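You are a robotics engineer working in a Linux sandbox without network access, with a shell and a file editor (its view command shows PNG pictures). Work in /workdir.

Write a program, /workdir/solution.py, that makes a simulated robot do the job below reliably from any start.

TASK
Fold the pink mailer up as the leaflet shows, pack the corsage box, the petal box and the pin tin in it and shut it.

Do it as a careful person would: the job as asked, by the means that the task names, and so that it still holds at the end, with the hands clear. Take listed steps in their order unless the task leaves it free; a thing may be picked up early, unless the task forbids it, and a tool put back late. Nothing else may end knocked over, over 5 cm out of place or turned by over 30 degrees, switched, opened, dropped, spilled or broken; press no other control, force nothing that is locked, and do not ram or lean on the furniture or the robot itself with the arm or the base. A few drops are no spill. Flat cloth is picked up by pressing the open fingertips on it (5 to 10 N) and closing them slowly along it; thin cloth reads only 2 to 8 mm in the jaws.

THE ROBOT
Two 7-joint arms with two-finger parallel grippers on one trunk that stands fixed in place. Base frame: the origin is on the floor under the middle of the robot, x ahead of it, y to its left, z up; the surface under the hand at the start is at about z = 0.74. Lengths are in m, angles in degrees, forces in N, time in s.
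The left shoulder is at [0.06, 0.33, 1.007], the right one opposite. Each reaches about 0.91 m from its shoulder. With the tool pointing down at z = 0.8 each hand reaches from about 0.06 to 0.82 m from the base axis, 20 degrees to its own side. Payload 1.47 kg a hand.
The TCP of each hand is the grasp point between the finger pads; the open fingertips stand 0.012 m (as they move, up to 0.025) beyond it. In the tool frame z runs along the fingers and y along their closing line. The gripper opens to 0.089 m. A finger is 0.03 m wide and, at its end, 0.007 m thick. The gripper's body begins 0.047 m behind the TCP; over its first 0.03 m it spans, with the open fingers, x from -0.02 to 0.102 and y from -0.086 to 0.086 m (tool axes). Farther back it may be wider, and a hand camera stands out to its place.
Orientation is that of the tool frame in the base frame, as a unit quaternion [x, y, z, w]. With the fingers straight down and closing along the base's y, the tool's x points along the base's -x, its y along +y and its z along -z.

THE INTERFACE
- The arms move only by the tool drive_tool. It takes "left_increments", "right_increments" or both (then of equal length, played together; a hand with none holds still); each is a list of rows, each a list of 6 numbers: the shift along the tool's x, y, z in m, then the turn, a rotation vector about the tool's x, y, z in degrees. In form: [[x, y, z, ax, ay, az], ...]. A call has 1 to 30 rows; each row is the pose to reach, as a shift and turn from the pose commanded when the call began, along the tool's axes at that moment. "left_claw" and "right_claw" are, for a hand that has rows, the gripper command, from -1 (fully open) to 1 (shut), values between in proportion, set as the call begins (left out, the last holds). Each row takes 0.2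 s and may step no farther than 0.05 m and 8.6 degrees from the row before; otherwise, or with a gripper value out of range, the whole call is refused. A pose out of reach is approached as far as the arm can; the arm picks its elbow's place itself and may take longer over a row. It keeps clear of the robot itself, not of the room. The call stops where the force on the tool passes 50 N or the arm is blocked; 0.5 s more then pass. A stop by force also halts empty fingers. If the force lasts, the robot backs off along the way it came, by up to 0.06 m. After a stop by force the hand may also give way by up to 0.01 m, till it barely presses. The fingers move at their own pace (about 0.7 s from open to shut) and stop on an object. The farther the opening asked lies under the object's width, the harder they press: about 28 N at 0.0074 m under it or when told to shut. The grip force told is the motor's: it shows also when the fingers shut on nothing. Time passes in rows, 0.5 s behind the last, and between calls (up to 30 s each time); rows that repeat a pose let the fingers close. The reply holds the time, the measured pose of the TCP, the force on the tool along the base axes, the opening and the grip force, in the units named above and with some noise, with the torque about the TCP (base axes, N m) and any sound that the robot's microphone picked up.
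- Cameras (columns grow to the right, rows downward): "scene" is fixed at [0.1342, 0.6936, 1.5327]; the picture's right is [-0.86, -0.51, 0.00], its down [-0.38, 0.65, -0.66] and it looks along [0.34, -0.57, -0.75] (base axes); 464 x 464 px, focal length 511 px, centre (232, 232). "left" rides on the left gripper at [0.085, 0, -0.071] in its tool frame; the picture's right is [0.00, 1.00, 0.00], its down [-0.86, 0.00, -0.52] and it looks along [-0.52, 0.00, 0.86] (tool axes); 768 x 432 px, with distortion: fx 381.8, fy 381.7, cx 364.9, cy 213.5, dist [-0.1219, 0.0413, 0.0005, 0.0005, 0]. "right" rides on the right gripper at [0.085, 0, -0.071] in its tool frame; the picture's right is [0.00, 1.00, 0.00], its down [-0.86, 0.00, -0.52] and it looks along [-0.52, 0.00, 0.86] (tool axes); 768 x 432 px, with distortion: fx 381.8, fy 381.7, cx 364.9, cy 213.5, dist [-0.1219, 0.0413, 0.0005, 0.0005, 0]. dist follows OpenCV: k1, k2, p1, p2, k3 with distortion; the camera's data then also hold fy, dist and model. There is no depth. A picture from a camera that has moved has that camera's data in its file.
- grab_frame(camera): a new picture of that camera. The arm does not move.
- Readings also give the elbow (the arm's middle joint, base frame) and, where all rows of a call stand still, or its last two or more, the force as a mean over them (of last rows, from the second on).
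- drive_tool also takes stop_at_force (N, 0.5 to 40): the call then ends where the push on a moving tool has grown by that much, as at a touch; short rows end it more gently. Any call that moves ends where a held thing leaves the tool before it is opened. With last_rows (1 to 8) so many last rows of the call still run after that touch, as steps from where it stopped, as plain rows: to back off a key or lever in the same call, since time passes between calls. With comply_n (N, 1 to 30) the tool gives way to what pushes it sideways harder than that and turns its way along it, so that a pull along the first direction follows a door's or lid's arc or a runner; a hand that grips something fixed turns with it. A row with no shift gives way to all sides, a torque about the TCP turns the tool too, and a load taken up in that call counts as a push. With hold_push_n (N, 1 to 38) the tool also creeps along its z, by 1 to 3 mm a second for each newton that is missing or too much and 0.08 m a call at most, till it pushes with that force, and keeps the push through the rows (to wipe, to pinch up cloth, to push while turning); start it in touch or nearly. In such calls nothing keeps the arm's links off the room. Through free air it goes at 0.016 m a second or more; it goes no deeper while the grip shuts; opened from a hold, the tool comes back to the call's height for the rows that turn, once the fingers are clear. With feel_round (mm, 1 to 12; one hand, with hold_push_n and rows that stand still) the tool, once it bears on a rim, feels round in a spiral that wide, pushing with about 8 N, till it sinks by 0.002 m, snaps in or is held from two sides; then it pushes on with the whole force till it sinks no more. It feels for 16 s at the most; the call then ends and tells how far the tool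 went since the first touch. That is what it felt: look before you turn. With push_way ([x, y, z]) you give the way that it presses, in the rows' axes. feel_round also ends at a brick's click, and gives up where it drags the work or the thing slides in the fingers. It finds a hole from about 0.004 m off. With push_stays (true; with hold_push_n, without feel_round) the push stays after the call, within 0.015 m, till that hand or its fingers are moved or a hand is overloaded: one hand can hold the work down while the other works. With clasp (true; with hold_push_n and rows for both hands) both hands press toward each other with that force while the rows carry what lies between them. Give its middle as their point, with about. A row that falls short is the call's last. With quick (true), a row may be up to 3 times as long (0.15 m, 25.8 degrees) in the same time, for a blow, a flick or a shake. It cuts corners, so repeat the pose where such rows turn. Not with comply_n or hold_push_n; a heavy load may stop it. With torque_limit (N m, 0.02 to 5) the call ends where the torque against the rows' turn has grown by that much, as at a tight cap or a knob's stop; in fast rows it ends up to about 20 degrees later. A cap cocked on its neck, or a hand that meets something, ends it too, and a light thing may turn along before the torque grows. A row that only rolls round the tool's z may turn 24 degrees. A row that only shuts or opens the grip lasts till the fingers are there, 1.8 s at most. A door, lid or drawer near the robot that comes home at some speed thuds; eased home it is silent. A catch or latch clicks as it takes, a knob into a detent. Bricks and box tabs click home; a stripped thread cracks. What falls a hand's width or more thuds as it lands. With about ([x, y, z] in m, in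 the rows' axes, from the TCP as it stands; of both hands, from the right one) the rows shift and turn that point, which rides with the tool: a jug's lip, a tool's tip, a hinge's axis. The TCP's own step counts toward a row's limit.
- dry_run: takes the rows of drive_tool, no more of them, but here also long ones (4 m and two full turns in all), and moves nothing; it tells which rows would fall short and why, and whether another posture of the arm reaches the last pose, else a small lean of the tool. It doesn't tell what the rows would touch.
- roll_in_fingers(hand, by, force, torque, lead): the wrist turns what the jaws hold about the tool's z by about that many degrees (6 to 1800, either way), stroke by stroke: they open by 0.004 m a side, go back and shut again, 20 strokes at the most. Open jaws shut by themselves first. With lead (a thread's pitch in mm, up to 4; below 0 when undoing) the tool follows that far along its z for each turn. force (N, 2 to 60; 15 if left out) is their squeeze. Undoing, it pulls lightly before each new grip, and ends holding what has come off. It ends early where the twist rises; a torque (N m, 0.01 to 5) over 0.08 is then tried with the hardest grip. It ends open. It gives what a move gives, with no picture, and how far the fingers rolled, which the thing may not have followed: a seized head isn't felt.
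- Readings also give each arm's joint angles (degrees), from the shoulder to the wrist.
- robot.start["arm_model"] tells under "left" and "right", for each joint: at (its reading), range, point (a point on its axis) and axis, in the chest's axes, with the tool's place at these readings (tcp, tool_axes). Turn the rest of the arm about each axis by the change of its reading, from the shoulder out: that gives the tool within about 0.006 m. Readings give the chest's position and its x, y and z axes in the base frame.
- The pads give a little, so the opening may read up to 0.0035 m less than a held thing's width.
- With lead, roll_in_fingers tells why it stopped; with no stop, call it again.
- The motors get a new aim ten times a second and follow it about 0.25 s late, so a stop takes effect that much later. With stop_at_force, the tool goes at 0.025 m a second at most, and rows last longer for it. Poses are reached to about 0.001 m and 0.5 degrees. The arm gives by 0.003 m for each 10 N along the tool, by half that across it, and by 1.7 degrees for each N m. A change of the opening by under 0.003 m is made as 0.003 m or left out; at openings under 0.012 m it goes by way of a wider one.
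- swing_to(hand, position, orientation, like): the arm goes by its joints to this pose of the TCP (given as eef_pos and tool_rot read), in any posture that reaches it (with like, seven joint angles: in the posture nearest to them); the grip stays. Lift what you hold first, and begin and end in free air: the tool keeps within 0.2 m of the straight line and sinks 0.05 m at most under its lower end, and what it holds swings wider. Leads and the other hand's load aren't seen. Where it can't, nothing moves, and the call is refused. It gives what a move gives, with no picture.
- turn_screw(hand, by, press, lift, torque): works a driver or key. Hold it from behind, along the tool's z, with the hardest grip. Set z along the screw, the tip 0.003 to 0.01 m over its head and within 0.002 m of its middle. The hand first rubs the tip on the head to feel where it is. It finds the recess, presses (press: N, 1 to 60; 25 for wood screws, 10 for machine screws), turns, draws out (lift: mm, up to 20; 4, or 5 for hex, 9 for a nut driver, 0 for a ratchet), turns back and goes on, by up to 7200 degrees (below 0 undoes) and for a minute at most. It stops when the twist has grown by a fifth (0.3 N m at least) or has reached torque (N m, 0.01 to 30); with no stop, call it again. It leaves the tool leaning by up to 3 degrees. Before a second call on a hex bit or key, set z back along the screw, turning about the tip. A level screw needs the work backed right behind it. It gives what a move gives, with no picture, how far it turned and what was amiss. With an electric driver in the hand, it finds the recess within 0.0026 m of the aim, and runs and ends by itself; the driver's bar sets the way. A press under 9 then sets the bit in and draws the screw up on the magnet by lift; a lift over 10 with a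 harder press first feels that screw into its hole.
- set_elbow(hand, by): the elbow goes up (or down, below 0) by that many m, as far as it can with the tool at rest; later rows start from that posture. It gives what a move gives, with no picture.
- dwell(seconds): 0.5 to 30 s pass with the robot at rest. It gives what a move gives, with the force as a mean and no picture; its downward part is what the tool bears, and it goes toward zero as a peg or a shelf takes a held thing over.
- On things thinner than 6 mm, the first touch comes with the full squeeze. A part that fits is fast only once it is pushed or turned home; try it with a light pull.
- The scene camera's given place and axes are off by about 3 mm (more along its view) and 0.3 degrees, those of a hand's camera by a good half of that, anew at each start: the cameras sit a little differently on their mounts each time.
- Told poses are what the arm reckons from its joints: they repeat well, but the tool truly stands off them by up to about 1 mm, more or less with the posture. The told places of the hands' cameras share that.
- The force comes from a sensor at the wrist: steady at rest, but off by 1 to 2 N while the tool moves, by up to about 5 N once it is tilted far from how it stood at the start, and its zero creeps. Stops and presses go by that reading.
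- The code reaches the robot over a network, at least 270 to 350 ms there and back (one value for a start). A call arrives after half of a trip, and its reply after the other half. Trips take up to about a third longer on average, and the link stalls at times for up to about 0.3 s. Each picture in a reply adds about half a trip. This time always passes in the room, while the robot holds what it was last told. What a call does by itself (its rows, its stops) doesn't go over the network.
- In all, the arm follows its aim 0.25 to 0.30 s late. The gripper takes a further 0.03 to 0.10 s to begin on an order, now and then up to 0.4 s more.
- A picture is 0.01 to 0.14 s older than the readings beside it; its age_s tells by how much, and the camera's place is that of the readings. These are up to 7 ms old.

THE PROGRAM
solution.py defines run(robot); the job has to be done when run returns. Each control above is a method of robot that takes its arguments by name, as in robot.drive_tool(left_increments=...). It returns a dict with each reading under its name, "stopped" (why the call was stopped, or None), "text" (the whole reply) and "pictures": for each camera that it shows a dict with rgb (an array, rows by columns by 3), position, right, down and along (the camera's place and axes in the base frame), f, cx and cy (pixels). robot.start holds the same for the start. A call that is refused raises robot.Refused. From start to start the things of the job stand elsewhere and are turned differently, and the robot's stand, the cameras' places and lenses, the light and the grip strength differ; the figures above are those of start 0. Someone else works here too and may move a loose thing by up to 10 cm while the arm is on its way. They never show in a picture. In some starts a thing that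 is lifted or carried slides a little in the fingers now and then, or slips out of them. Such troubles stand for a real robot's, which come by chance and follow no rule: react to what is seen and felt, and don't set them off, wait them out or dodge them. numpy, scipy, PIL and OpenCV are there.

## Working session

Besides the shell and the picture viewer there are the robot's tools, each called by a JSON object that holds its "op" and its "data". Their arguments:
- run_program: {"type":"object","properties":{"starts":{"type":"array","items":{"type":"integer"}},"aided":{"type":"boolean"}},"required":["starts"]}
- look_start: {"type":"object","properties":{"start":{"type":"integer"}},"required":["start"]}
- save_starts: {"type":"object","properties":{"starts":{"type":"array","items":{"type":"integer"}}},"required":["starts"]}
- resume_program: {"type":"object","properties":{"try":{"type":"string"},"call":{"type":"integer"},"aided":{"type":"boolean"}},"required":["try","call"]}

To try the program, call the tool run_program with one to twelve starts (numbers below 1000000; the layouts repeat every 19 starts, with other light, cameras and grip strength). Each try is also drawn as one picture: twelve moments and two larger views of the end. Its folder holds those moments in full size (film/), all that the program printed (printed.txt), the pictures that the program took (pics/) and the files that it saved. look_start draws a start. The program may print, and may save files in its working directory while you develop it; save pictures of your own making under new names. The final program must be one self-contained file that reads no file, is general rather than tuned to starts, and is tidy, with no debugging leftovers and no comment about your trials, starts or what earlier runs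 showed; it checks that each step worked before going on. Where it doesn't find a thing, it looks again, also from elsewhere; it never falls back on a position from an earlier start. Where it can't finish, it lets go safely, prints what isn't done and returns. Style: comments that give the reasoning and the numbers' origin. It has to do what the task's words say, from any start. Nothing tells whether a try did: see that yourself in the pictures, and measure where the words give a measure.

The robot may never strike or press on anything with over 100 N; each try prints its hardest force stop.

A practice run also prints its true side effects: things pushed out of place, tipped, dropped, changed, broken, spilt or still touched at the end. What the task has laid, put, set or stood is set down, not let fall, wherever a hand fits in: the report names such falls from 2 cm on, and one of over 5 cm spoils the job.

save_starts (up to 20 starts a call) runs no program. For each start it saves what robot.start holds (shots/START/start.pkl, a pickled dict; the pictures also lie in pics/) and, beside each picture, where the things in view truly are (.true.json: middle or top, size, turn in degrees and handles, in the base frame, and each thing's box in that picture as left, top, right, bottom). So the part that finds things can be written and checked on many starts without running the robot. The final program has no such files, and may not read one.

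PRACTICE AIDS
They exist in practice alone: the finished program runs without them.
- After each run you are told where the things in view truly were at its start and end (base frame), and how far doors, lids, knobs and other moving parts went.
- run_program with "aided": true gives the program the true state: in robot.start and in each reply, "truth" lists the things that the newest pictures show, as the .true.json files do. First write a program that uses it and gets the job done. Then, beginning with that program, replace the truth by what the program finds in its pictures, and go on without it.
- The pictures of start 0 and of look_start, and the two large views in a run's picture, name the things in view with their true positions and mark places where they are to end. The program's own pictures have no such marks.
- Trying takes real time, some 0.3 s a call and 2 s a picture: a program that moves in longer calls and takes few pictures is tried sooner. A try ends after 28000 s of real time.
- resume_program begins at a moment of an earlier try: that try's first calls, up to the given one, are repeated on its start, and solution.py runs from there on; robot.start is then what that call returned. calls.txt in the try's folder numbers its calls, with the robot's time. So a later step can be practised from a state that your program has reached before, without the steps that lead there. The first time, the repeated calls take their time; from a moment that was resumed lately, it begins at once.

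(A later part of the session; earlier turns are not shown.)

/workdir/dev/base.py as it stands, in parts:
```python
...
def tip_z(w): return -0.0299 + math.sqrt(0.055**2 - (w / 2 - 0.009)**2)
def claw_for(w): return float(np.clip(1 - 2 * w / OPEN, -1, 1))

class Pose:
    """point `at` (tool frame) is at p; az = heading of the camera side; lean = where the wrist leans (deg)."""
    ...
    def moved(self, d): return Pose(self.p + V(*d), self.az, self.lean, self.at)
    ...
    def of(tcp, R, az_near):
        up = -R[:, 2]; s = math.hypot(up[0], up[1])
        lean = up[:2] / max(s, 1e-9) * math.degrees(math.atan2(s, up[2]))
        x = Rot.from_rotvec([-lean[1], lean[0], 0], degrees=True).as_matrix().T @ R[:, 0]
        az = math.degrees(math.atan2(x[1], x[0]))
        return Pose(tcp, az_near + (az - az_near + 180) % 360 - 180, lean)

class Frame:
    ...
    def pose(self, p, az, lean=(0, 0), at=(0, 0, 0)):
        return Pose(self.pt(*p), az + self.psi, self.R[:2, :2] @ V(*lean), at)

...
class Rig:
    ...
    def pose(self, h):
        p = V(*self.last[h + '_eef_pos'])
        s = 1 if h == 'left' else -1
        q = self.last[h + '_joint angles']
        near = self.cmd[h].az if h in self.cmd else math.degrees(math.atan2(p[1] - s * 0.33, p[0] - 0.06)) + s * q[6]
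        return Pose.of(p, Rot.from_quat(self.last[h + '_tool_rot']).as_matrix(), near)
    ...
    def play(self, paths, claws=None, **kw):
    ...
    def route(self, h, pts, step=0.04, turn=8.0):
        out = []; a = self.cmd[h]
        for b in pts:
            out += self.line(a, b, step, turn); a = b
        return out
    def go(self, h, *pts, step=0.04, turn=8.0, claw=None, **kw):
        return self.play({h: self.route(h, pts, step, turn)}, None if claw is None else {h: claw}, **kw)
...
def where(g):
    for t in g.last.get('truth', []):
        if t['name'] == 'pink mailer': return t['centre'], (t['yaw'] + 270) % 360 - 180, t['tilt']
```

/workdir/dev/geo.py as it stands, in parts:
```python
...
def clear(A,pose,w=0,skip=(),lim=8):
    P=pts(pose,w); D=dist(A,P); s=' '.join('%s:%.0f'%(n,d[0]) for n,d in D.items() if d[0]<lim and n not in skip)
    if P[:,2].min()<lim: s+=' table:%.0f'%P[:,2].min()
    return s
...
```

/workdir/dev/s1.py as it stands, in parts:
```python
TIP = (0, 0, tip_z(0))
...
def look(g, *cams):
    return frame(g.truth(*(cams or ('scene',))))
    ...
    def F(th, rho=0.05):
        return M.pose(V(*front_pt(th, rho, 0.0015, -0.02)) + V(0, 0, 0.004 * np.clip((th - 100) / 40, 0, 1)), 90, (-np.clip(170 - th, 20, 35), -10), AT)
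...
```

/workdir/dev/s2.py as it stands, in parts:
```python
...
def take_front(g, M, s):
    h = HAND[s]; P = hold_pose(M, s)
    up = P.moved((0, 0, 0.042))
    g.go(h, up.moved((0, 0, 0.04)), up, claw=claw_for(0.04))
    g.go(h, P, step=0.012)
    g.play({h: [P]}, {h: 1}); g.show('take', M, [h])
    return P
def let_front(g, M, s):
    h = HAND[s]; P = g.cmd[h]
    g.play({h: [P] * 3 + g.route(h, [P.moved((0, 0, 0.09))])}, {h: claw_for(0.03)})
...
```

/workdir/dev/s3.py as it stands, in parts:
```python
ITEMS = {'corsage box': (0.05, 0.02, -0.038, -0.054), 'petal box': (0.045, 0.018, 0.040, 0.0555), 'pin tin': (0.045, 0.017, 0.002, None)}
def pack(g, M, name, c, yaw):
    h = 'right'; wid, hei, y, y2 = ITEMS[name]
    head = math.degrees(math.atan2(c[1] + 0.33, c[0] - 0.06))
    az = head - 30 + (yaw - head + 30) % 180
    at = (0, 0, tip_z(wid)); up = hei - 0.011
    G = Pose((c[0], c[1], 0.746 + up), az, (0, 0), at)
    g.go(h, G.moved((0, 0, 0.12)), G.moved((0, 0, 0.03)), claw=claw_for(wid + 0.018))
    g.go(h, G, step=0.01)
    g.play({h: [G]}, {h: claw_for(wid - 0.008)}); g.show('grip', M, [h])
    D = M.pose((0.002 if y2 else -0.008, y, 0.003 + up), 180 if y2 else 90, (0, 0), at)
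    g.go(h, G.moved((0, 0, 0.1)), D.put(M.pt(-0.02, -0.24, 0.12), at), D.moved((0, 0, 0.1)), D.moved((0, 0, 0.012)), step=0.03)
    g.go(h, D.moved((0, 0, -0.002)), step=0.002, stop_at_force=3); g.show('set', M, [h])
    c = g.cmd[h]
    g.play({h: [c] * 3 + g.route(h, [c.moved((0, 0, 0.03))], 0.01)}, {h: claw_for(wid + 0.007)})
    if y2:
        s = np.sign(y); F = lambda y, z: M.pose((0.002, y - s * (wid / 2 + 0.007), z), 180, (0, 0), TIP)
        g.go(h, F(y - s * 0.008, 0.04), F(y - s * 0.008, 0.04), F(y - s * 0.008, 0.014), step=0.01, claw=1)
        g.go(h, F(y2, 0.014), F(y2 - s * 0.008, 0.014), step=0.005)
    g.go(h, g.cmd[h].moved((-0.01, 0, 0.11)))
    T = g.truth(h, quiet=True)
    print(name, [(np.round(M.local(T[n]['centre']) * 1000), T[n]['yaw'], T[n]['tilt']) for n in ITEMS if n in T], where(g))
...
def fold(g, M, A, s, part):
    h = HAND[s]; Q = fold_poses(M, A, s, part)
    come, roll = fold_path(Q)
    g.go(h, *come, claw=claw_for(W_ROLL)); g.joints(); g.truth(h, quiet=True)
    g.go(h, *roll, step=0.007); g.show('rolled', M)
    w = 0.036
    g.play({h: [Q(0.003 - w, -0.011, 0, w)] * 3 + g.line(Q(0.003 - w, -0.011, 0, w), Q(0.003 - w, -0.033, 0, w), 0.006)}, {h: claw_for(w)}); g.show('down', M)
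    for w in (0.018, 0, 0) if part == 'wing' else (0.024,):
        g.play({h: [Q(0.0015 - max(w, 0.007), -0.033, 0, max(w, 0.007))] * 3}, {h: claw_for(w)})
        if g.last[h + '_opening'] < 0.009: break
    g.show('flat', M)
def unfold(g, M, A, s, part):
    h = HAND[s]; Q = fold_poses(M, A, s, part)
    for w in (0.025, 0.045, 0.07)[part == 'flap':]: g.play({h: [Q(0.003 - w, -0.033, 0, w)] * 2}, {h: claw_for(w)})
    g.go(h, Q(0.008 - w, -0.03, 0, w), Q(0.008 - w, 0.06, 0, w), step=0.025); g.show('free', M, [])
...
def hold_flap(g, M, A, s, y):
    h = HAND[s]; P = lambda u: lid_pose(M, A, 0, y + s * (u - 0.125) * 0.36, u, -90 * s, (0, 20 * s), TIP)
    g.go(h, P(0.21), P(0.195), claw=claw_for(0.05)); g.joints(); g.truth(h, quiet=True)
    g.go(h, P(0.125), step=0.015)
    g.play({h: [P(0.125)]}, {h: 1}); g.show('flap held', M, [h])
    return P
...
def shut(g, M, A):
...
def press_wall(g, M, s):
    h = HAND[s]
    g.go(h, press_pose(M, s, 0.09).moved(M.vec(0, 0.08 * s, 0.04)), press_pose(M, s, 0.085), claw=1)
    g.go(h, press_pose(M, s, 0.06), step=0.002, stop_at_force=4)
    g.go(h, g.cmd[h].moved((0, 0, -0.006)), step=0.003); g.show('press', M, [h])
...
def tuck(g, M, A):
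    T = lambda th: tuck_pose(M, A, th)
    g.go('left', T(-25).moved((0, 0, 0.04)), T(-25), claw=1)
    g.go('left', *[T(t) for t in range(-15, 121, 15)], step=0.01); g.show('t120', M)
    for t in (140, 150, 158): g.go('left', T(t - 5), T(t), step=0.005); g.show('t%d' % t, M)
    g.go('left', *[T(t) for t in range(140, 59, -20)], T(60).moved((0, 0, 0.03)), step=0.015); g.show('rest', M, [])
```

```bash
cd /workdir; python3 - <<'E'
s=open('dev/s3.py').read()
s=s.replace("{'corsage box': (0.05, 0.02, -0.038, -0.054), 'petal box': (0.045, 0.018, 0.040, 0.0555), 'pin tin': (0.045, 0.017, 0.002, None)}","{'corsage box': (0.05, 0.02, -0.038, 0), 'petal box': (0.045, 0.018, 0.023, 1), 'pin tin': (0.045, 0.017, 0.053, None)}")
s=s.replace("0.002 if y2 else -0.008, y, 0.003 + up), 180 if y2 else 90","0.002 if y2 is not None else -0.008, y, 0.003 + up), 180 if y2 is not None else 90")
s=s.replace("""        s = np.sign(y); F = lambda y, z: M.pose((0.002, y - s * (wid / 2 + 0.007), z), 180, (0, 0), TIP)
        g.go(h, F(y - s * 0.008, 0.04), F(y - s * 0.008, 0.04), F(y - s * 0.008, 0.014), step=0.01, claw=1)
        g.go(h, F(y2, 0.014), F(y2 - s * 0.008, 0.014), step=0.005)""","""        F = lambda y, z: M.pose((0.002, y + 0.007, z), 180, (0, -6), TIP)
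        g.go(h, F(0.03, 0.045), F(0.03, 0.045), F(0.053, 0.04), F(0.053, 0.014), step=0.01, claw=1)
        g.go(h, F(0.023, 0.014), F(0.032, 0.014), step=0.005)""")
s=s.replace("(0.018, 0, 0) if part == 'wing' else (0.024,)","(0.018, 0, 0) if s < 0 else (0.022, 0.014)")
open('dev/s3.py','w').write(s)
E
cat > dev/e9.py <<'E'
def run(robot):
    g = Rig(robot); g.hide = 'FW LIW LWT RIW RWT ROW LOW RFE LFE RBE LBE'.split()
    M = Frame(0.485, 0.196, 2); A = 84
    g.cmd['right'] = Pose.of(g.cmd['right'].tcp, g.cmd['right'].R, 0)
    g.cmd['left'] = Pose.of(g.cmd['left'].tcp, g.cmd['left'].R, -90)
    g.go('right', Pose((0.43, -0.05, 0.92), 60))
    P = take_front(g, M, 1); g.go('left', P.moved((-0.045, 0, 0)), step=0.01); let_front(g, M, 1)
    g.go('left', M.pose((-0.03, 0.3, 0.17), -90, (0, 50)))
    M = look(g, 'left', 'scene')
    for n, x in (('corsage box', 0.517), ('petal box', 0.432), ('pin tin', 0.347)):
        pack(g, M, n, (x, -0.177), -90)
    g.go('right', M.pose((-0.02, -0.22, 0.17), 90, (0, -45)))
    M = look(g, 'right', 'left', 'scene')
    g.go('left', M.pose((0.03, 0.15, 0.28), -90, (0, 25)))
    P = hold_flap(g, M, A, 1, -0.04)
    fold(g, M, A, -1, 'wing')
    g.play({'left': [P(0.125)] * 3 + g.route('left', [P(0.2)])}, {'left': claw_for(0.03)})
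    tuck(g, M, A)
    g.go('left', M.pose((0.08, 0.18, 0.24), -90, (5, 50)))
    fold(g, M, A, 1, 'wing')
    unfold(g, M, A, -1, 'wing')
    press_wall(g, M, -1)
    unfold(g, M, A, 1, 'wing')
    shut(g, M, A)
E
cat dev/base.py dev/s1.py dev/s2.py dev/s3.py dev/e9.py > solution.py
```

```text
(no output)
```

{"op": "resume_program", "data": {"try": "032_start0", "call": 166, "aided": true}}

```text
start 0: the program ran to its end; ended at 552 s after 91 calls; force stops 0; side effects: mailer lid is still touched; picture: runs/038_start0/film.png
truly, at the start (base frame, m): pink mailer middle [0.419, 0.2, 0.741], turned -79.0 degrees; corsage box middle [0.517, -0.177, 0.756], turned -90.0 degrees; pink mailer inside top [0.423, 0.201, 0.743], turned -79.0 degrees; petal box middle [0.432, -0.177, 0.755], turned -90.0 degrees; pin tin middle [0.347, -0.177, 0.754], turned -90.0 degrees; order board middle [0.432, -0.177, 0.743], turned -90.0 degrees; pink mailer front wall middle [0.328, 0.183, 0.741], turned to 0.0 degrees (shut 90.0, open 0.0); pink mailer back wall middle [0.511, 0.217, 0.741], turned to -0.0 degrees (shut 90.0, open 0.0); pink mailer left outer wall middle [0.394, 0.333, 0.741], turned to 0.0 degrees (shut 90.0, open 0.0); pink mailer left front ear middle [0.306, 0.309, 0.741], turned to -0.0 degrees (shut 90.0, open 0.0); pink mailer right outer wall middle [0.444, 0.067, 0.741], turned to 0.0 degrees (shut 90.0, open 0.0); pink mailer left back ear middle [0.486, 0.342, 0.741], turned to 0.0 degrees (shut 90.0, open 0.0); pink mailer left wall top middle [0.388, 0.367, 0.741], turned to 0.0 degrees (shut 90.0, open 0.0); pink mailer right front ear middle [0.352, 0.058, 0.741], turned to -0.0 degrees (shut 90.0, open 0.0); pink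 mailer right back ear middle [0.533, 0.092, 0.741], turned to 0.0 degrees (shut 90.0, open 0.0); pink mailer right wall top middle [0.45, 0.033, 0.741], turned to 0.0 degrees (shut 90.0, open 0.0)
truly, at the end (base frame, m): pink mailer middle [0.333, 0.179, 0.741], turned -67.0 degrees; corsage box middle [0.354, 0.141, 0.753], turned 22.0 degrees; pink mailer inside top [0.336, 0.181, 0.743], turned -67.0 degrees; petal box middle [0.335, 0.188, 0.752], turned 23.0 degrees; pin tin middle [0.307, 0.234, 0.751], turned -68.0 degrees; pink mailer tuck flap middle [0.362, 0.192, 0.928], turned to 82.3 degrees (shut 90.0, open 0.0); pink mailer lid middle [0.388, 0.202, 0.864], turned to -1.0 degrees (shut 90.0, open 0.0); pink mailer right lid wing middle [0.401, 0.114, 0.865], turned to 103.3 degrees (shut 90.0, open 0.0); pink mailer right wall top middle [0.371, 0.087, 0.805], turned to 84.3 degrees (shut 90.0, open 0.0); pink mailer right front ear middle [0.34, 0.074, 0.772], turned to 89.5 degrees (shut 90.0, open 0.0); pink mailer right outer wall middle [0.373, 0.084, 0.773], turned to 89.6 degrees (shut 90.0, open 0.0); pink mailer right inner wall middle [0.37, 0.09, 0.774], turned to 95.0 degrees (shut 90.0, open 0.0); pink mailer left lid wing middle [0.333, 0.275, 0.865], turned to 98.9 degrees (shut 90.0, open 0.0); pink mailer back wall middle [0.389, 0.203, 0.773], turned to 91.1 degrees (shut 90.0, open 0.0); pink mailer front wall middle [0.276, 0.155, 0.773], turned to 89.5 degrees (shut 90.0, open 0.0); pink mailer left wall top middle [0.294, 0.272, 0.804], turned to 93.3 degrees (shut 90.0, open 0.0)
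truly, parts that move: pink mailer front wall turns from 90 (shut) to 0 (open) degrees: 0 at the start, 0 to 90.3 on the way, 89.5 at the end; pink mailer back wall turns from 90 (shut) to 0 (open) degrees: -0 at the start, -0 to 91.2 on the way, 91.1 at the end; pink mailer left outer wall turns from 90 (shut) to 0 (open) degrees: 0 at the start, 0 to 89.6 on the way, 89.6 at the end; pink mailer left front ear turns from 90 (shut) to 0 (open) degrees: -0 at the start, -0 to 89.5 on the way, 89.5 at the end; pink mailer right outer wall turns from 90 (shut) to 0 (open) degrees: 0 at the start, 0 to 90.4 on the way, 89.6 at the end; pink mailer left back ear turns from 90 (shut) to 0 (open) degrees: 0 at the start, 0 to 89.5 on the way, 89.5 at the end; pink mailer left wall top turns from 90 (shut) to 0 (open) degrees: 0 at the start, 0 to 93.6 on the way, 93.3 at the end; pink mailer right front ear turns from 90 (shut) to 0 (open) degrees: -0 at the start, -0 to 89.5 on the way, 89.5 at the end
38.1  59.5 139.5] e=[-0.1  0.5 -0. ] F=[-1.9  2.6  2.4] w=36.1 | r p=[ 63.8 -60.7 124.2] e=[-0.5 -1.7 -0.6] F=[ 0.6 -1.3  0. ] w=7.6 | BW=89.8 LLW=137.8 lid=-6.6 RLW=172.0 TF=82.2
flat       t=493.1 | l p=[ 59.   59.4 137.3] e=[ 0.4  0.4 -0.2] F=[-0.8  1.1  2.1] w=12.9 | r p=[ 63.4 -59.9 124.7] e=[-0.9 -0.9 -0.1] F=[-0.3  0.3  0.1] w=7.6 | BW=89.8 LLW=164.5 lid=-6.7 RLW=172.0 TF=82.2
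free       t=499.3 | BW=89.8 LLW=164.8 lid=-6.5 RLW=103.5 TF=82.2
press      t=507.9 | r p=[ -36.3 -103.5   61.7] e=[-0.5  0.   0.7] F=[-0.8 -1.4  0.7] w=0.0 | BW=89.9 LLW=166.9 lid=-4.5 RLW=103.5 TF=82.2
free       t=514.9 | BW=90.1 LLW=99.4 lid=-4.3 RLW=103.4 TF=82.1
   q ([-69, 56, 76, 107, -4, 66, 7], [0.2, 0.55, 1.16]) ([-99, -19, 143, 133, 110, 35, -52], [0.11, -0.2, 1.27])
A112       t=523.0 | l p=[ 45.1  24.2 155.8] e=[ 0.7  0.4 -0.2] F=[-0.4  0.9  1.4] w=0.0 | r p=[ -36.1 -102.6   61.6] e=[-0.3  0.9  0.6] F=[0.  0.6 0.1] w=0.0 | BW=90.4 LLW=99.2 lid=6.1 RLW=103.3 TF=82.1
A128       t=525.1 | l p=[ 19.5   9.7 145.5] e=[ 0.7  0.3 -0.9] F=[-0.3  0.5  1.6] w=0.0 | r p=[ -36.2 -102.6   61.6] e=[-0.4  0.9  0.6] F=[-0.2  0.5  0. ] w=0.0 | BW=90.8 LLW=99.1 lid=7.7 RLW=103.2 TF=82.1
A144       t=528.1 | l p=[ -3.   -5.7 128.4] e=[ 0.3 -0.7 -0.6] F=[0.3 0.7 1.4] w=0.0 | r p=[ -36.1 -102.6   61.6] e=[-0.3  0.9  0.6] F=[-0.1  0.4  0.1] w=0.0 | BW=91.0 LLW=99.0 lid=4.8 RLW=103.1 TF=82.0
   q ([-96, 41, 100, 146, -7, 39, 13], [0.09, 0.52, 1.24]) ([-35, -48, 95, 136, 132, 38, -125], [-0.09, -0.16, 1.2])
   T ([0.364, 0.197, 0.741], -86.0, 0) BW=91 FW=90 LIW=86 LLW=99 LWT=93 lid=3 RIW=95 RLW=103 ROW=90 RWT=84 TF=82
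guide      t=538.4 | l p=[ -2.2  -4.9 128.9] e=[ 1.1  0.1 -0.1] F=[2.6 2.1 1.7] w=0.0 | r p=[-56.5 -27.2 101. ] e=[-0.8  0.8  1.2] F=[-3.9 -1.4  3.5] w=0.0 | BW=90.6 LLW=98.9 lid=3.7 RLW=111.2 TF=105.5
([0.361, 0.191, 0.742], 20.0, 0)
A158       t=540.9 | l p=[-13.   -3.8 111.3] e=[5.1 1.2 3.2] F=[5.3 3.5 6.3] w=0.0 | r p=[-61.2 -28.9  88.4] e=[-0.6 -0.9  1.3] F=[-5.  -4.4  4.2] w=0.0 | BW=91.2 LLW=98.9 lid=7.1 RLW=116.0 TF=115.5
A170       t=546.6 | l p=[-23.3  -4.1  92.7] e=[2.7 0.9 5.8] F=[-1.5  5.3 17.7] w=0.0 | BW=91.2 LLW=98.9 lid=2.9 RLW=103.3 TF=89.6
A176       t=548.3 | l p=[-23.4  -2.3  89.1] e=[ 4.5  2.7 13.1] F=[-4.9  8.9 36.3] w=0.0 | BW=91.2 LLW=98.9 lid=2.6 RLW=103.3 TF=91.0
up         t=550.5 | BW=91.2 LLW=98.9 lid=-0.9 RLW=103.3 TF=82.3
   T ([0.333, 0.179, 0.741], -67.0, 0) BW=91 FW=90 LIW=86 LLW=99 LWT=93 lid=-1 RFE=90 RIW=95 RLW=103 ROW=90 RWT=84 TF=82
```

```bash
cd /workdir; head -26 runs/038_start0/printed.txt | cut -c1-200;  tail -92 runs/038_start0/calls.txt | awk '$2>495' | head -8 | tr '\n' ';'
```

```text
take       t=359.7 | l p=[-61.5  56.   52. ] e=[ 0. -0.  0.] F=[-0.5  0.6  1.1] w=2.8 | BW=89.3 LLW=7.7 lid=-4.0
   T ([0.44, 0.196, 0.741], -88.0, 0) LBE=90 LIW=86 LLW=8 LOW=90 LWT=94 RBE=90 RIW=95 RLW=1 ROW=90 RWT=84
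grip       t=373.9 | r p=[  63.4 -375.4   14.7] e=[-0.5  0.  -0.3] F=[0.  0.5 0.6] w=49.2 | LLW=7.7 RLW=0.6
set        t=382.8 | r p=[  2.6 -37.4  12.1] e=[0. 0. 0.] F=[0.  0.7 0.8] w=49.2 | BW=89.3 lid=-4.0 RLW=0.6
corsage box [(array([  3., -37.,  13.]), 2.0, 0), (array([ -21., -372.,   15.]), -90.0, 0), (array([-106., -370.,   14.]), -90.0, 0)] ([0.44, 0.196, 0.741], 2.0, 0)
grip       t=395.1 | r p=[ -21.9 -372.1   12.4] e=[-0.9  0.4 -0.6] F=[0.  0.4 0.3] w=43.9 | LLW=7.7 RLW=0.6
set        t=404.2 | r p=[ 2.  22.6 15.2] e=[0. 0. 0.] F=[-0.1  0.2  1.2] w=43.9 | BW=89.3 lid=-4.0
petal box [(array([  3., -44.,  13.]), 2.0, 0), (array([ 3.,  4., 12.]), 2.0, 0), (array([-106., -370.,   14.]), -90.0, 0)] ([0.44, 0.193, 0.741], 2.0, 0)
grip       t=422.2 | r p=[-105.8 -369.4   12.6] e=[0.2 0.1 0.6] F=[0.  0.4 0.5] w=44.9 | LLW=7.7 lid=-4.0
set        t=430.5 | r p=[-8.  53.7 10.2] e=[0. 0. 0.] F=[0.2 0.6 0.8] w=44.9 | BW=89.3 LLW=7.7 lid=-4.4
pin tin [(array([  3., -44.,  13.]), 2.0, 0), (array([ 3.,  5., 12.]), 2.0, 0), (array([-9., 54., 11.]), -88.0, 0)] ([0.44, 0.193, 0.741], 2.0, 0)
   T ([0.44, 0.193, 0.741], -88.0, 0) LIW=86 LLW=8 LOW=90 LWT=93 lid=-11 RIW=95 RLW=1 ROW=90 RWT=84
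   q ([-66, 50, 100, 105, -30, 78, -47], [0.2, 0.51, 1.2]) ([-93, 3, 120, 138, 65, 42, -115], [0.11, -0.32, 1.3])
flap held  t=449.2 | l p=[ 77.6 -39.7 189.3] e=[1.1 0.3 0.4] F=[-0.8  0.5  0.8] w=2.8 | BW=89.0 LLW=7.7 lid=-6.1 RLW=0.6 TF=0.8
   q ([-64, 52, 94, 114, -35, 68, -44], [0.21, 0.51, 1.19]) ([-139, -55, 143, 86, 100, 101, -128], [0.28, -0.18, 1.14])
rolled     t=457.3 | l p=[ 78.3 -38.5 188.9] e=[1.8 1.5 0.1] F=[-1.2  3.   0.5] w=3.2 | r p=[ 30.4 -83.1 128.3] e=[-0.6 -2.1  0.1] F=[ 0.7 -1.9 -0.1] w=52.4 | BW=89.4 LLW=7.7 lid=-9.0 RLW=103.1 TF=3.1
down       t=459.7 | l p=[ 78.2 -39.2 189. ] e=[1.6 0.8 0.2] F=[-0.5  2.7  0.5] w=3.2 | r p=[ 35.9 -60.4 127.1] e=[-1.  -1.4 -0.5] F=[ 0.5 -1.5  0.1] w=35.7 | BW=89.6 LLW=7.7 lid=-7.5 RLW=136.3 TF=1.7
flat       t=462.8 | l p=[ 76.9 -39.8 189.7] e=[0.4 0.2 0.9] F=[-1.8  0.6  0.8] w=3.2 | r p=[ 63.6 -60.  124.7] e=[-0.7 -1.  -0. ] F=[1.7 0.3 0.1] w=7.6 | BW=89.6 LLW=7.7 lid=-7.2 RLW=172.0 TF=1.2
t120       t=471.1 | l p=[ 40.5 -10.2 178.7] e=[ 1.9 -0.2  4.1] F=[ 1.8 -0.7  7. ] w=0.0 | r p=[ 62.4 -59.6 124.2] e=[-1.9 -0.6 -0.6] F=[-2.1  1.1  0.1] w=7.6 | BW=89.6 LLW=7.7 lid=-5.6 RLW=172.0 TF=1
t140       t=472.6 | l p=[ 43.6 -11.  166.4] e=[ 0.3 -1.   3.3] F=[-0.3 -0.6  6.1] w=0.0 | r p=[ 63.3 -60.2 124.2] e=[-1.  -1.2 -0.5] F=[-0.2  1.3  0. ] w=7.6 | BW=89.6 LLW=7.6 lid=-5.6 RLW=172.0 TF=1
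t150       t=474.0 | l p=[ 47.2 -10.7 160.6] e=[ 0.1 -0.7  2.7] F=[-1.   0.   6.1] w=0.0 | r p=[ 63.4 -60.3 124.2] e=[-0.9 -1.3 -0.6] F=[0.5 0.5 0.1] w=7.6 | BW=89.6 LLW=7.6 lid=-5.9 RLW=172.0 TF=144.
t158       t=475.5 | l p=[ 50.5 -11.1 155.8] e=[-0.4 -1.1  1.7] F=[-2.3 -0.3  5. ] w=0.0 | r p=[ 63.6 -60.3 124.2] e=[-0.7 -1.3 -0.6] F=[1.4 0.4 0.1] w=7.6 | BW=89.6 LLW=7.6 lid=-6.0 RLW=172.0 TF=153.
rest       t=478.5 | BW=89.7 LLW=7.6 lid=-6.5 RLW=172.0 TF=82.3
   q ([-72, 96, 87, 84, -21, 91, -87], [0.2, 0.59, 0.97]) ([-122, -39, 144, 112, 113, 81, -133], [0.2, -0.16, 1.21])
rolled     t=487.7 | l p=[ 32.2  82.3 140.1] e=[-0.   1.3 -0.1] F=[-0.7  3.   1.4] w=51.5 | r p=[ 64.2 -61.8 124.3] e=[-0.1 -2.8 -0.5] F=[-0.7 -2.3  0. ] w=7.6 | BW=89.7 LLW=103.9 lid=-6.4 RLW=172.0 T
down       t=490.0 | l p=[ 38.1  59.5 139.5] e=[-0.1  0.5 -0. ] F=[-1.9  2.6  2.4] w=36.1 | r p=[ 63.8 -60.7 124.2] e=[-0.5 -1.7 -0.6] F=[ 0.6 -1.3  0. ] w=7.6 | BW=89.8 LLW=137.8 lid=-6.6 RLW=172.0 T
232 495.9 s drive_tool;233 497.3 s drive_tool;234 499.3 s drive_tool;235 503.0 s drive_tool;236 506.3 s drive_tool;237 507.9 s drive_tool;238 509.3 s drive_tool;239 510.7 s drive_tool;
```

```bash
cd /workdir; sed -i 's/def press_pose(M, s, z): .*/def press_pose(M, s, z): return M.pose((-0.037, s * 0.091, z), 0, (0, 65 * s), TIP)/' dev/s3.py
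cat > dev/e10.py <<'E'
def run(robot):
    g = Rig(robot); g.hide = 'FW LIW LWT RIW RWT ROW LOW RFE LFE RBE LBE'.split()
    M = Frame(0.44, 0.193, 2); A = 84
    g.cmd['right'] = Pose.of(g.cmd['right'].tcp, g.cmd['right'].R, 90)
    g.cmd['left'] = Pose.of(g.cmd['left'].tcp, g.cmd['left'].R, -90)
    press_wall(g, M, -1); print(where(g))
    unfold(g, M, A, 1, 'wing')
    shut(g, M, A)
E
cat dev/base.py dev/s1.py dev/s2.py dev/s3.py dev/e10.py > solution.py
```

```text
(no output)
```

{"op": "resume_program", "data": {"try": "038_start0", "call": 234, "aided": true}}

```text
start 0: the program ran to its end; ended at 551 s after 24 calls; force stops 0; side effects: none; picture: runs/039_start0/film.png
truly, at the start (base frame, m): pink mailer middle [0.419, 0.2, 0.741], turned -79.0 degrees; corsage box middle [0.517, -0.177, 0.756], turned -90.0 degrees; pink mailer inside top [0.423, 0.201, 0.743], turned -79.0 degrees; petal box middle [0.432, -0.177, 0.755], turned -90.0 degrees; pin tin middle [0.347, -0.177, 0.754], turned -90.0 degrees; order board middle [0.432, -0.177, 0.743], turned -90.0 degrees; pink mailer front wall middle [0.328, 0.183, 0.741], turned to 0.0 degrees (shut 90.0, open 0.0); pink mailer back wall middle [0.511, 0.217, 0.741], turned to -0.0 degrees (shut 90.0, open 0.0); pink mailer left outer wall middle [0.394, 0.333, 0.741], turned to 0.0 degrees (shut 90.0, open 0.0); pink mailer left front ear middle [0.306, 0.309, 0.741], turned to -0.0 degrees (shut 90.0, open 0.0); pink mailer right outer wall middle [0.444, 0.067, 0.741], turned to 0.0 degrees (shut 90.0, open 0.0); pink mailer left back ear middle [0.486, 0.342, 0.741], turned to 0.0 degrees (shut 90.0, open 0.0); pink mailer left wall top middle [0.388, 0.367, 0.741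], turned to 0.0 degrees (shut 90.0, open 0.0); pink mailer right front ear middle [0.352, 0.058, 0.741], turned to -0.0 degrees (shut 90.0, open 0.0); pink mailer right back ear middle [0.533, 0.092, 0.741], turned to 0.0 degrees (shut 90.0, open 0.0); pink mailer right wall top middle [0.45, 0.033, 0.741], turned to 0.0 degrees (shut 90.0, open 0.0)
truly, at the end (base frame, m): pink mailer middle [0.431, 0.199, 0.741], turned -85.0 degrees; corsage box middle [0.441, 0.147, 0.753], turned 5.0 degrees; petal box middle [0.437, 0.195, 0.752], turned 5.0 degrees; pin tin middle [0.42, 0.254, 0.751], turned -86.0 degrees; pink mailer tuck flap middle [0.383, 0.194, 0.869], turned to 81.9 degrees (shut 90.0, open 0.0); pink mailer lid middle [0.448, 0.2, 0.846], turned to 46.6 degrees (shut 90.0, open 0.0); pink mailer right lid wing middle [0.44, 0.113, 0.83], turned to 103.3 degrees (shut 90.0, open 0.0); pink mailer left lid wing middle [0.424, 0.287, 0.829], turned to 99.3 degrees (shut 90.0, open 0.0); pink mailer right wall top middle [0.44, 0.099, 0.805], turned to 84.4 degrees (shut 90.0, open 0.0); pink mailer right front ear middle [0.406, 0.096, 0.772], turned to 89.5 degrees (shut 90.0, open 0.0); pink mailer left wall top middle [0.422, 0.298, 0.804], turned to 93.3 degrees (shut 90.0, open 0.0); pink mailer front wall middle [0.369, 0.193, 0.773], turned to 89.5 degrees (shut 90.0, open 0.0); pink mailer right outer wall middle [0.44, 0.096, 0.773], turned to 89.6 degrees (shut 90.0, open 0.0); pink mailer right inner wall middle [0.44, 0.103, 0.774], turned to 94.9 degrees (shut 90.0, open 0.0); pink mailer back wall middle [0.492, 0.204, 0.773], turned to 90.2 degrees (shut 90.0, open 0.0); pink mailer left inner wall middle [0.422, 0.295, 0.773], turned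 to 86.1 degrees (shut 90.0, open 0.0)
truly, parts that move: pink mailer front wall turns from 90 (shut) to 0 (open) degrees: 0 at the start, 0 to 90.3 on the way, 89.5 at the end; pink mailer back wall turns from 90 (shut) to 0 (open) degrees: -0 at the start, -0 to 91.2 on the way, 90.2 at the end; pink mailer left outer wall turns from 90 (shut) to 0 (open) degrees: 0 at the start, 0 to 89.6 on the way, 89.6 at the end; pink mailer left front ear turns from 90 (shut) to 0 (open) degrees: -0 at the start, -0 to 89.5 on the way, 89.5 at the end; pink mailer right outer wall turns from 90 (shut) to 0 (open) degrees: 0 at the start, 0 to 90.4 on the way, 89.6 at the end; pink mailer left back ear turns from 90 (shut) to 0 (open) degrees: 0 at the start, 0 to 89.5 on the way, 89.5 at the end; pink mailer left wall top turns from 90 (shut) to 0 (open) degrees: 0 at the start, 0 to 93.6 on the way, 93.3 at the end; pink mailer right front ear turns from 90 (shut) to 0 (open) degrees: -0 at the start, -0 to 90 on the way, 89.5 at the end
press      t=508.0 | r p=[-36.2 -89.9  70.3] e=[-0.3  1.3  4.8] F=[-1.3 -1.8  9.8] w=0.0 | LLW=165.9 lid=-6.3 RLW=103.5 TF=81.9
([0.441, 0.197, 0.741], 2.0, 0)
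free       t=514.8 | LLW=99.6 RLW=103.5
   q ([-69, 58, 76, 107, -5, 66, 8], [0.2, 0.55, 1.15]) ([-113, -27, 145, 132, 113, 67, -58], [0.16, -0.18, 1.25])
A112       t=522.0 | l p=[ 44.7  22.8 155.3] e=[ 0.3 -0.9 -0.7] F=[-0.2  0.7  2.4] w=0.0 | r p=[-36.1 -89.6  70.3] e=[-0.2  1.6  4.8] F=[-0.6 -1.4  9.6] w=0.0 | LLW=99.5 lid=19.4 RLW=103.4 TF=81.8
A128       t=524.1 | l p=[ 18.9   9.2 145.1] e=[ 0.  -0.2 -1.3] F=[0.7 0.4 1.9] w=0.0 | r p=[-36.1 -89.6  70.4] e=[-0.2  1.6  4.9] F=[-0.9 -1.3  9.6] w=0.0 | LLW=99.5 lid=35.3 RLW=103.4 TF=81.8
A144       t=526.3 | l p=[ -3.2  -4.9 128.4] e=[ 0.2  0.1 -0.6] F=[0.4 0.7 3. ] w=0.0 | r p=[-36.  -89.5  70.4] e=[-0.1  1.7  4.9] F=[-0.9 -0.2  8.9] w=0.0 | LLW=99.5 lid=51.4 RLW=103.3 TF=81.7
   q ([-96, 41, 100, 146, -7, 39, 13], [0.09, 0.52, 1.24]) ([-37, -39, 97, 135, 133, 32, -132], [-0.06, -0.17, 1.23])
   T ([0.436, 0.197, 0.741], -88.0, 0) BW=91 FW=90 LIW=86 LLW=99 LOW=90 LWT=93 lid=50 RFE=90 RIW=95 RLW=103 ROW=90 RWT=84 TF=82
guide      t=536.6 | l p=[ -3.4  -5.2 128.4] e=[-0.  -0.2 -0.6] F=[0.2 0.2 1.7] w=0.0 | r p=[-56.8 -27.8  99.8] e=[-1.   0.2  0.1] F=[-1.4  0.6  1.2] w=0.0 | BW=91.2 LLW=99.4 lid=50.1 RLW=103.2 TF=113.6
([0.437, 0.198, 0.741], 3.0, 0)
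A158       t=539.1 | l p=[-16.5  -5.8 108.4] e=[ 1.6 -0.8  0.2] F=[ 2.1 -0.3  4. ] w=0.0 | r p=[-61.2 -28.   86.4] e=[-0.7  0.  -0.7] F=[-2.3  0.4 -0.7] w=0.0 | BW=91.2 LLW=99.4 lid=64.0 RLW=103.2 TF=108.9
A170       t=544.1 | l p=[-25.8  -5.   86.3] e=[ 0.2 -0.  -0.6] F=[0.4 1.2 2.8] w=0.0 | BW=91.2 LLW=99.3 lid=77.3 RLW=103.1 TF=99.7
A176       t=545.8 | l p=[-26.   -5.6  81.9] e=[ 1.9 -0.6  5.9] F=[-3.3  1.8 19.2] w=0.0 | BW=91.2 LLW=99.3 lid=79.2 RLW=103.6 TF=98.6
A180       t=547.3 | l p=[-25.7  -5.6  80.5] e=[ 2.8 -0.6 12. ] F=[-7.7  3.4 34.9] w=0.0 | BW=90.7 LLW=99.3 lid=80.2 RLW=104.9 TF=97.7
up         t=549.2 | BW=90.2 LLW=99.3 lid=46.6 RLW=103.3 TF=81.9
   T ([0.431, 0.199, 0.741], -85.0, 0) BW=90 FW=90 LBE=90 LIW=86 LLW=99 LOW=90 LWT=93 lid=47 RFE=90 RIW=95 RLW=103 ROW=90 RWT=84 TF=82
```

```bash
cd /workdir/dev; cat > p_pack.py <<'E'
from geo import *
M=Frame(0,0,0,0)
B=dict(FW=90,BW=88,lid=-4,LFE=90,LBE=90,RBE=90,RFE=90,LOW=90,ROW=90,LWT=90,RWT=90,LIW=90,RIW=90,TF=0,LLW=8)
for wid,hei,y in ((.05,.02,-.048),(.045,.018,.0555)):
  for lean in (0,8,12,16):
    s=np.sign(y); up=hei-0.010
    # low edge of the item on the floor
    D=M.pose((0.002,y-s*wid/2,0.003),180,(0,-s*lean),(0,-s*wid/2,tip_z(wid)+up))
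    print(y,lean,clear(B,D,wid*1000,['floor'],12),'| open',clear(B,D,wid*1000+6,['floor'],12),'| up',clear(B,D.moved((0,0,.02)),wid*1000+6,['floor'],12))
D=M.pose((-0.008,0.005,0.010),90,(0,0),(0,0,tip_z(.045))); print(clear(B,D,51,['floor'],15))
E
python3 p_pack.py
```

```text
-0.048 0 lid:8 RFE:9 RBE:8 ROW:3 RWT:-0 RIW:-0 | open lid:8 RFE:7 RBE:5 ROW:3 RWT:-1 RIW:-1 | up lid:10 RFE:9 RBE:9 RWT:5 RIW:5
-0.048 8 lid:8 | open lid:8 RWT:10 RIW:10 | up lid:10 RWT:11 RIW:10
-0.048 12 lid:8 table:12 | open lid:8 table:12 | up lid:10
-0.048 16 lid:8 table:11 | open lid:8 table:11 | up lid:10
0.0555 0 lid:8 LFE:4 LBE:3 LOW:-1 LWT:-1 LIW:-1 table:11 | open lid:8 LFE:2 LBE:1 LOW:-1 LWT:-0 LIW:-1 table:12 | up lid:10 LFE:4 LBE:4 LOW:7 LWT:0 LIW:0
0.0555 8 lid:8 LFE:11 LBE:11 LOW:11 LWT:7 LIW:7 table:10 | open lid:8 LFE:8 LBE:8 LOW:11 LWT:4 LIW:4 table:11 | up lid:10 LFE:8 LBE:8 LOW:11 LWT:6 LIW:4
0.0555 12 lid:8 LWT:11 LIW:9 table:10 | open lid:8 LFE:10 LBE:10 LWT:9 LIW:7 table:10 | up lid:10 LFE:11 LBE:10 LWT:8 LIW:7
0.0555 16 lid:7 LIW:12 table:9 | open lid:7 LIW:9 table:9 | up lid:9 LWT:10 LIW:9
FW:0 BW:11 lid:-1 table:11
```

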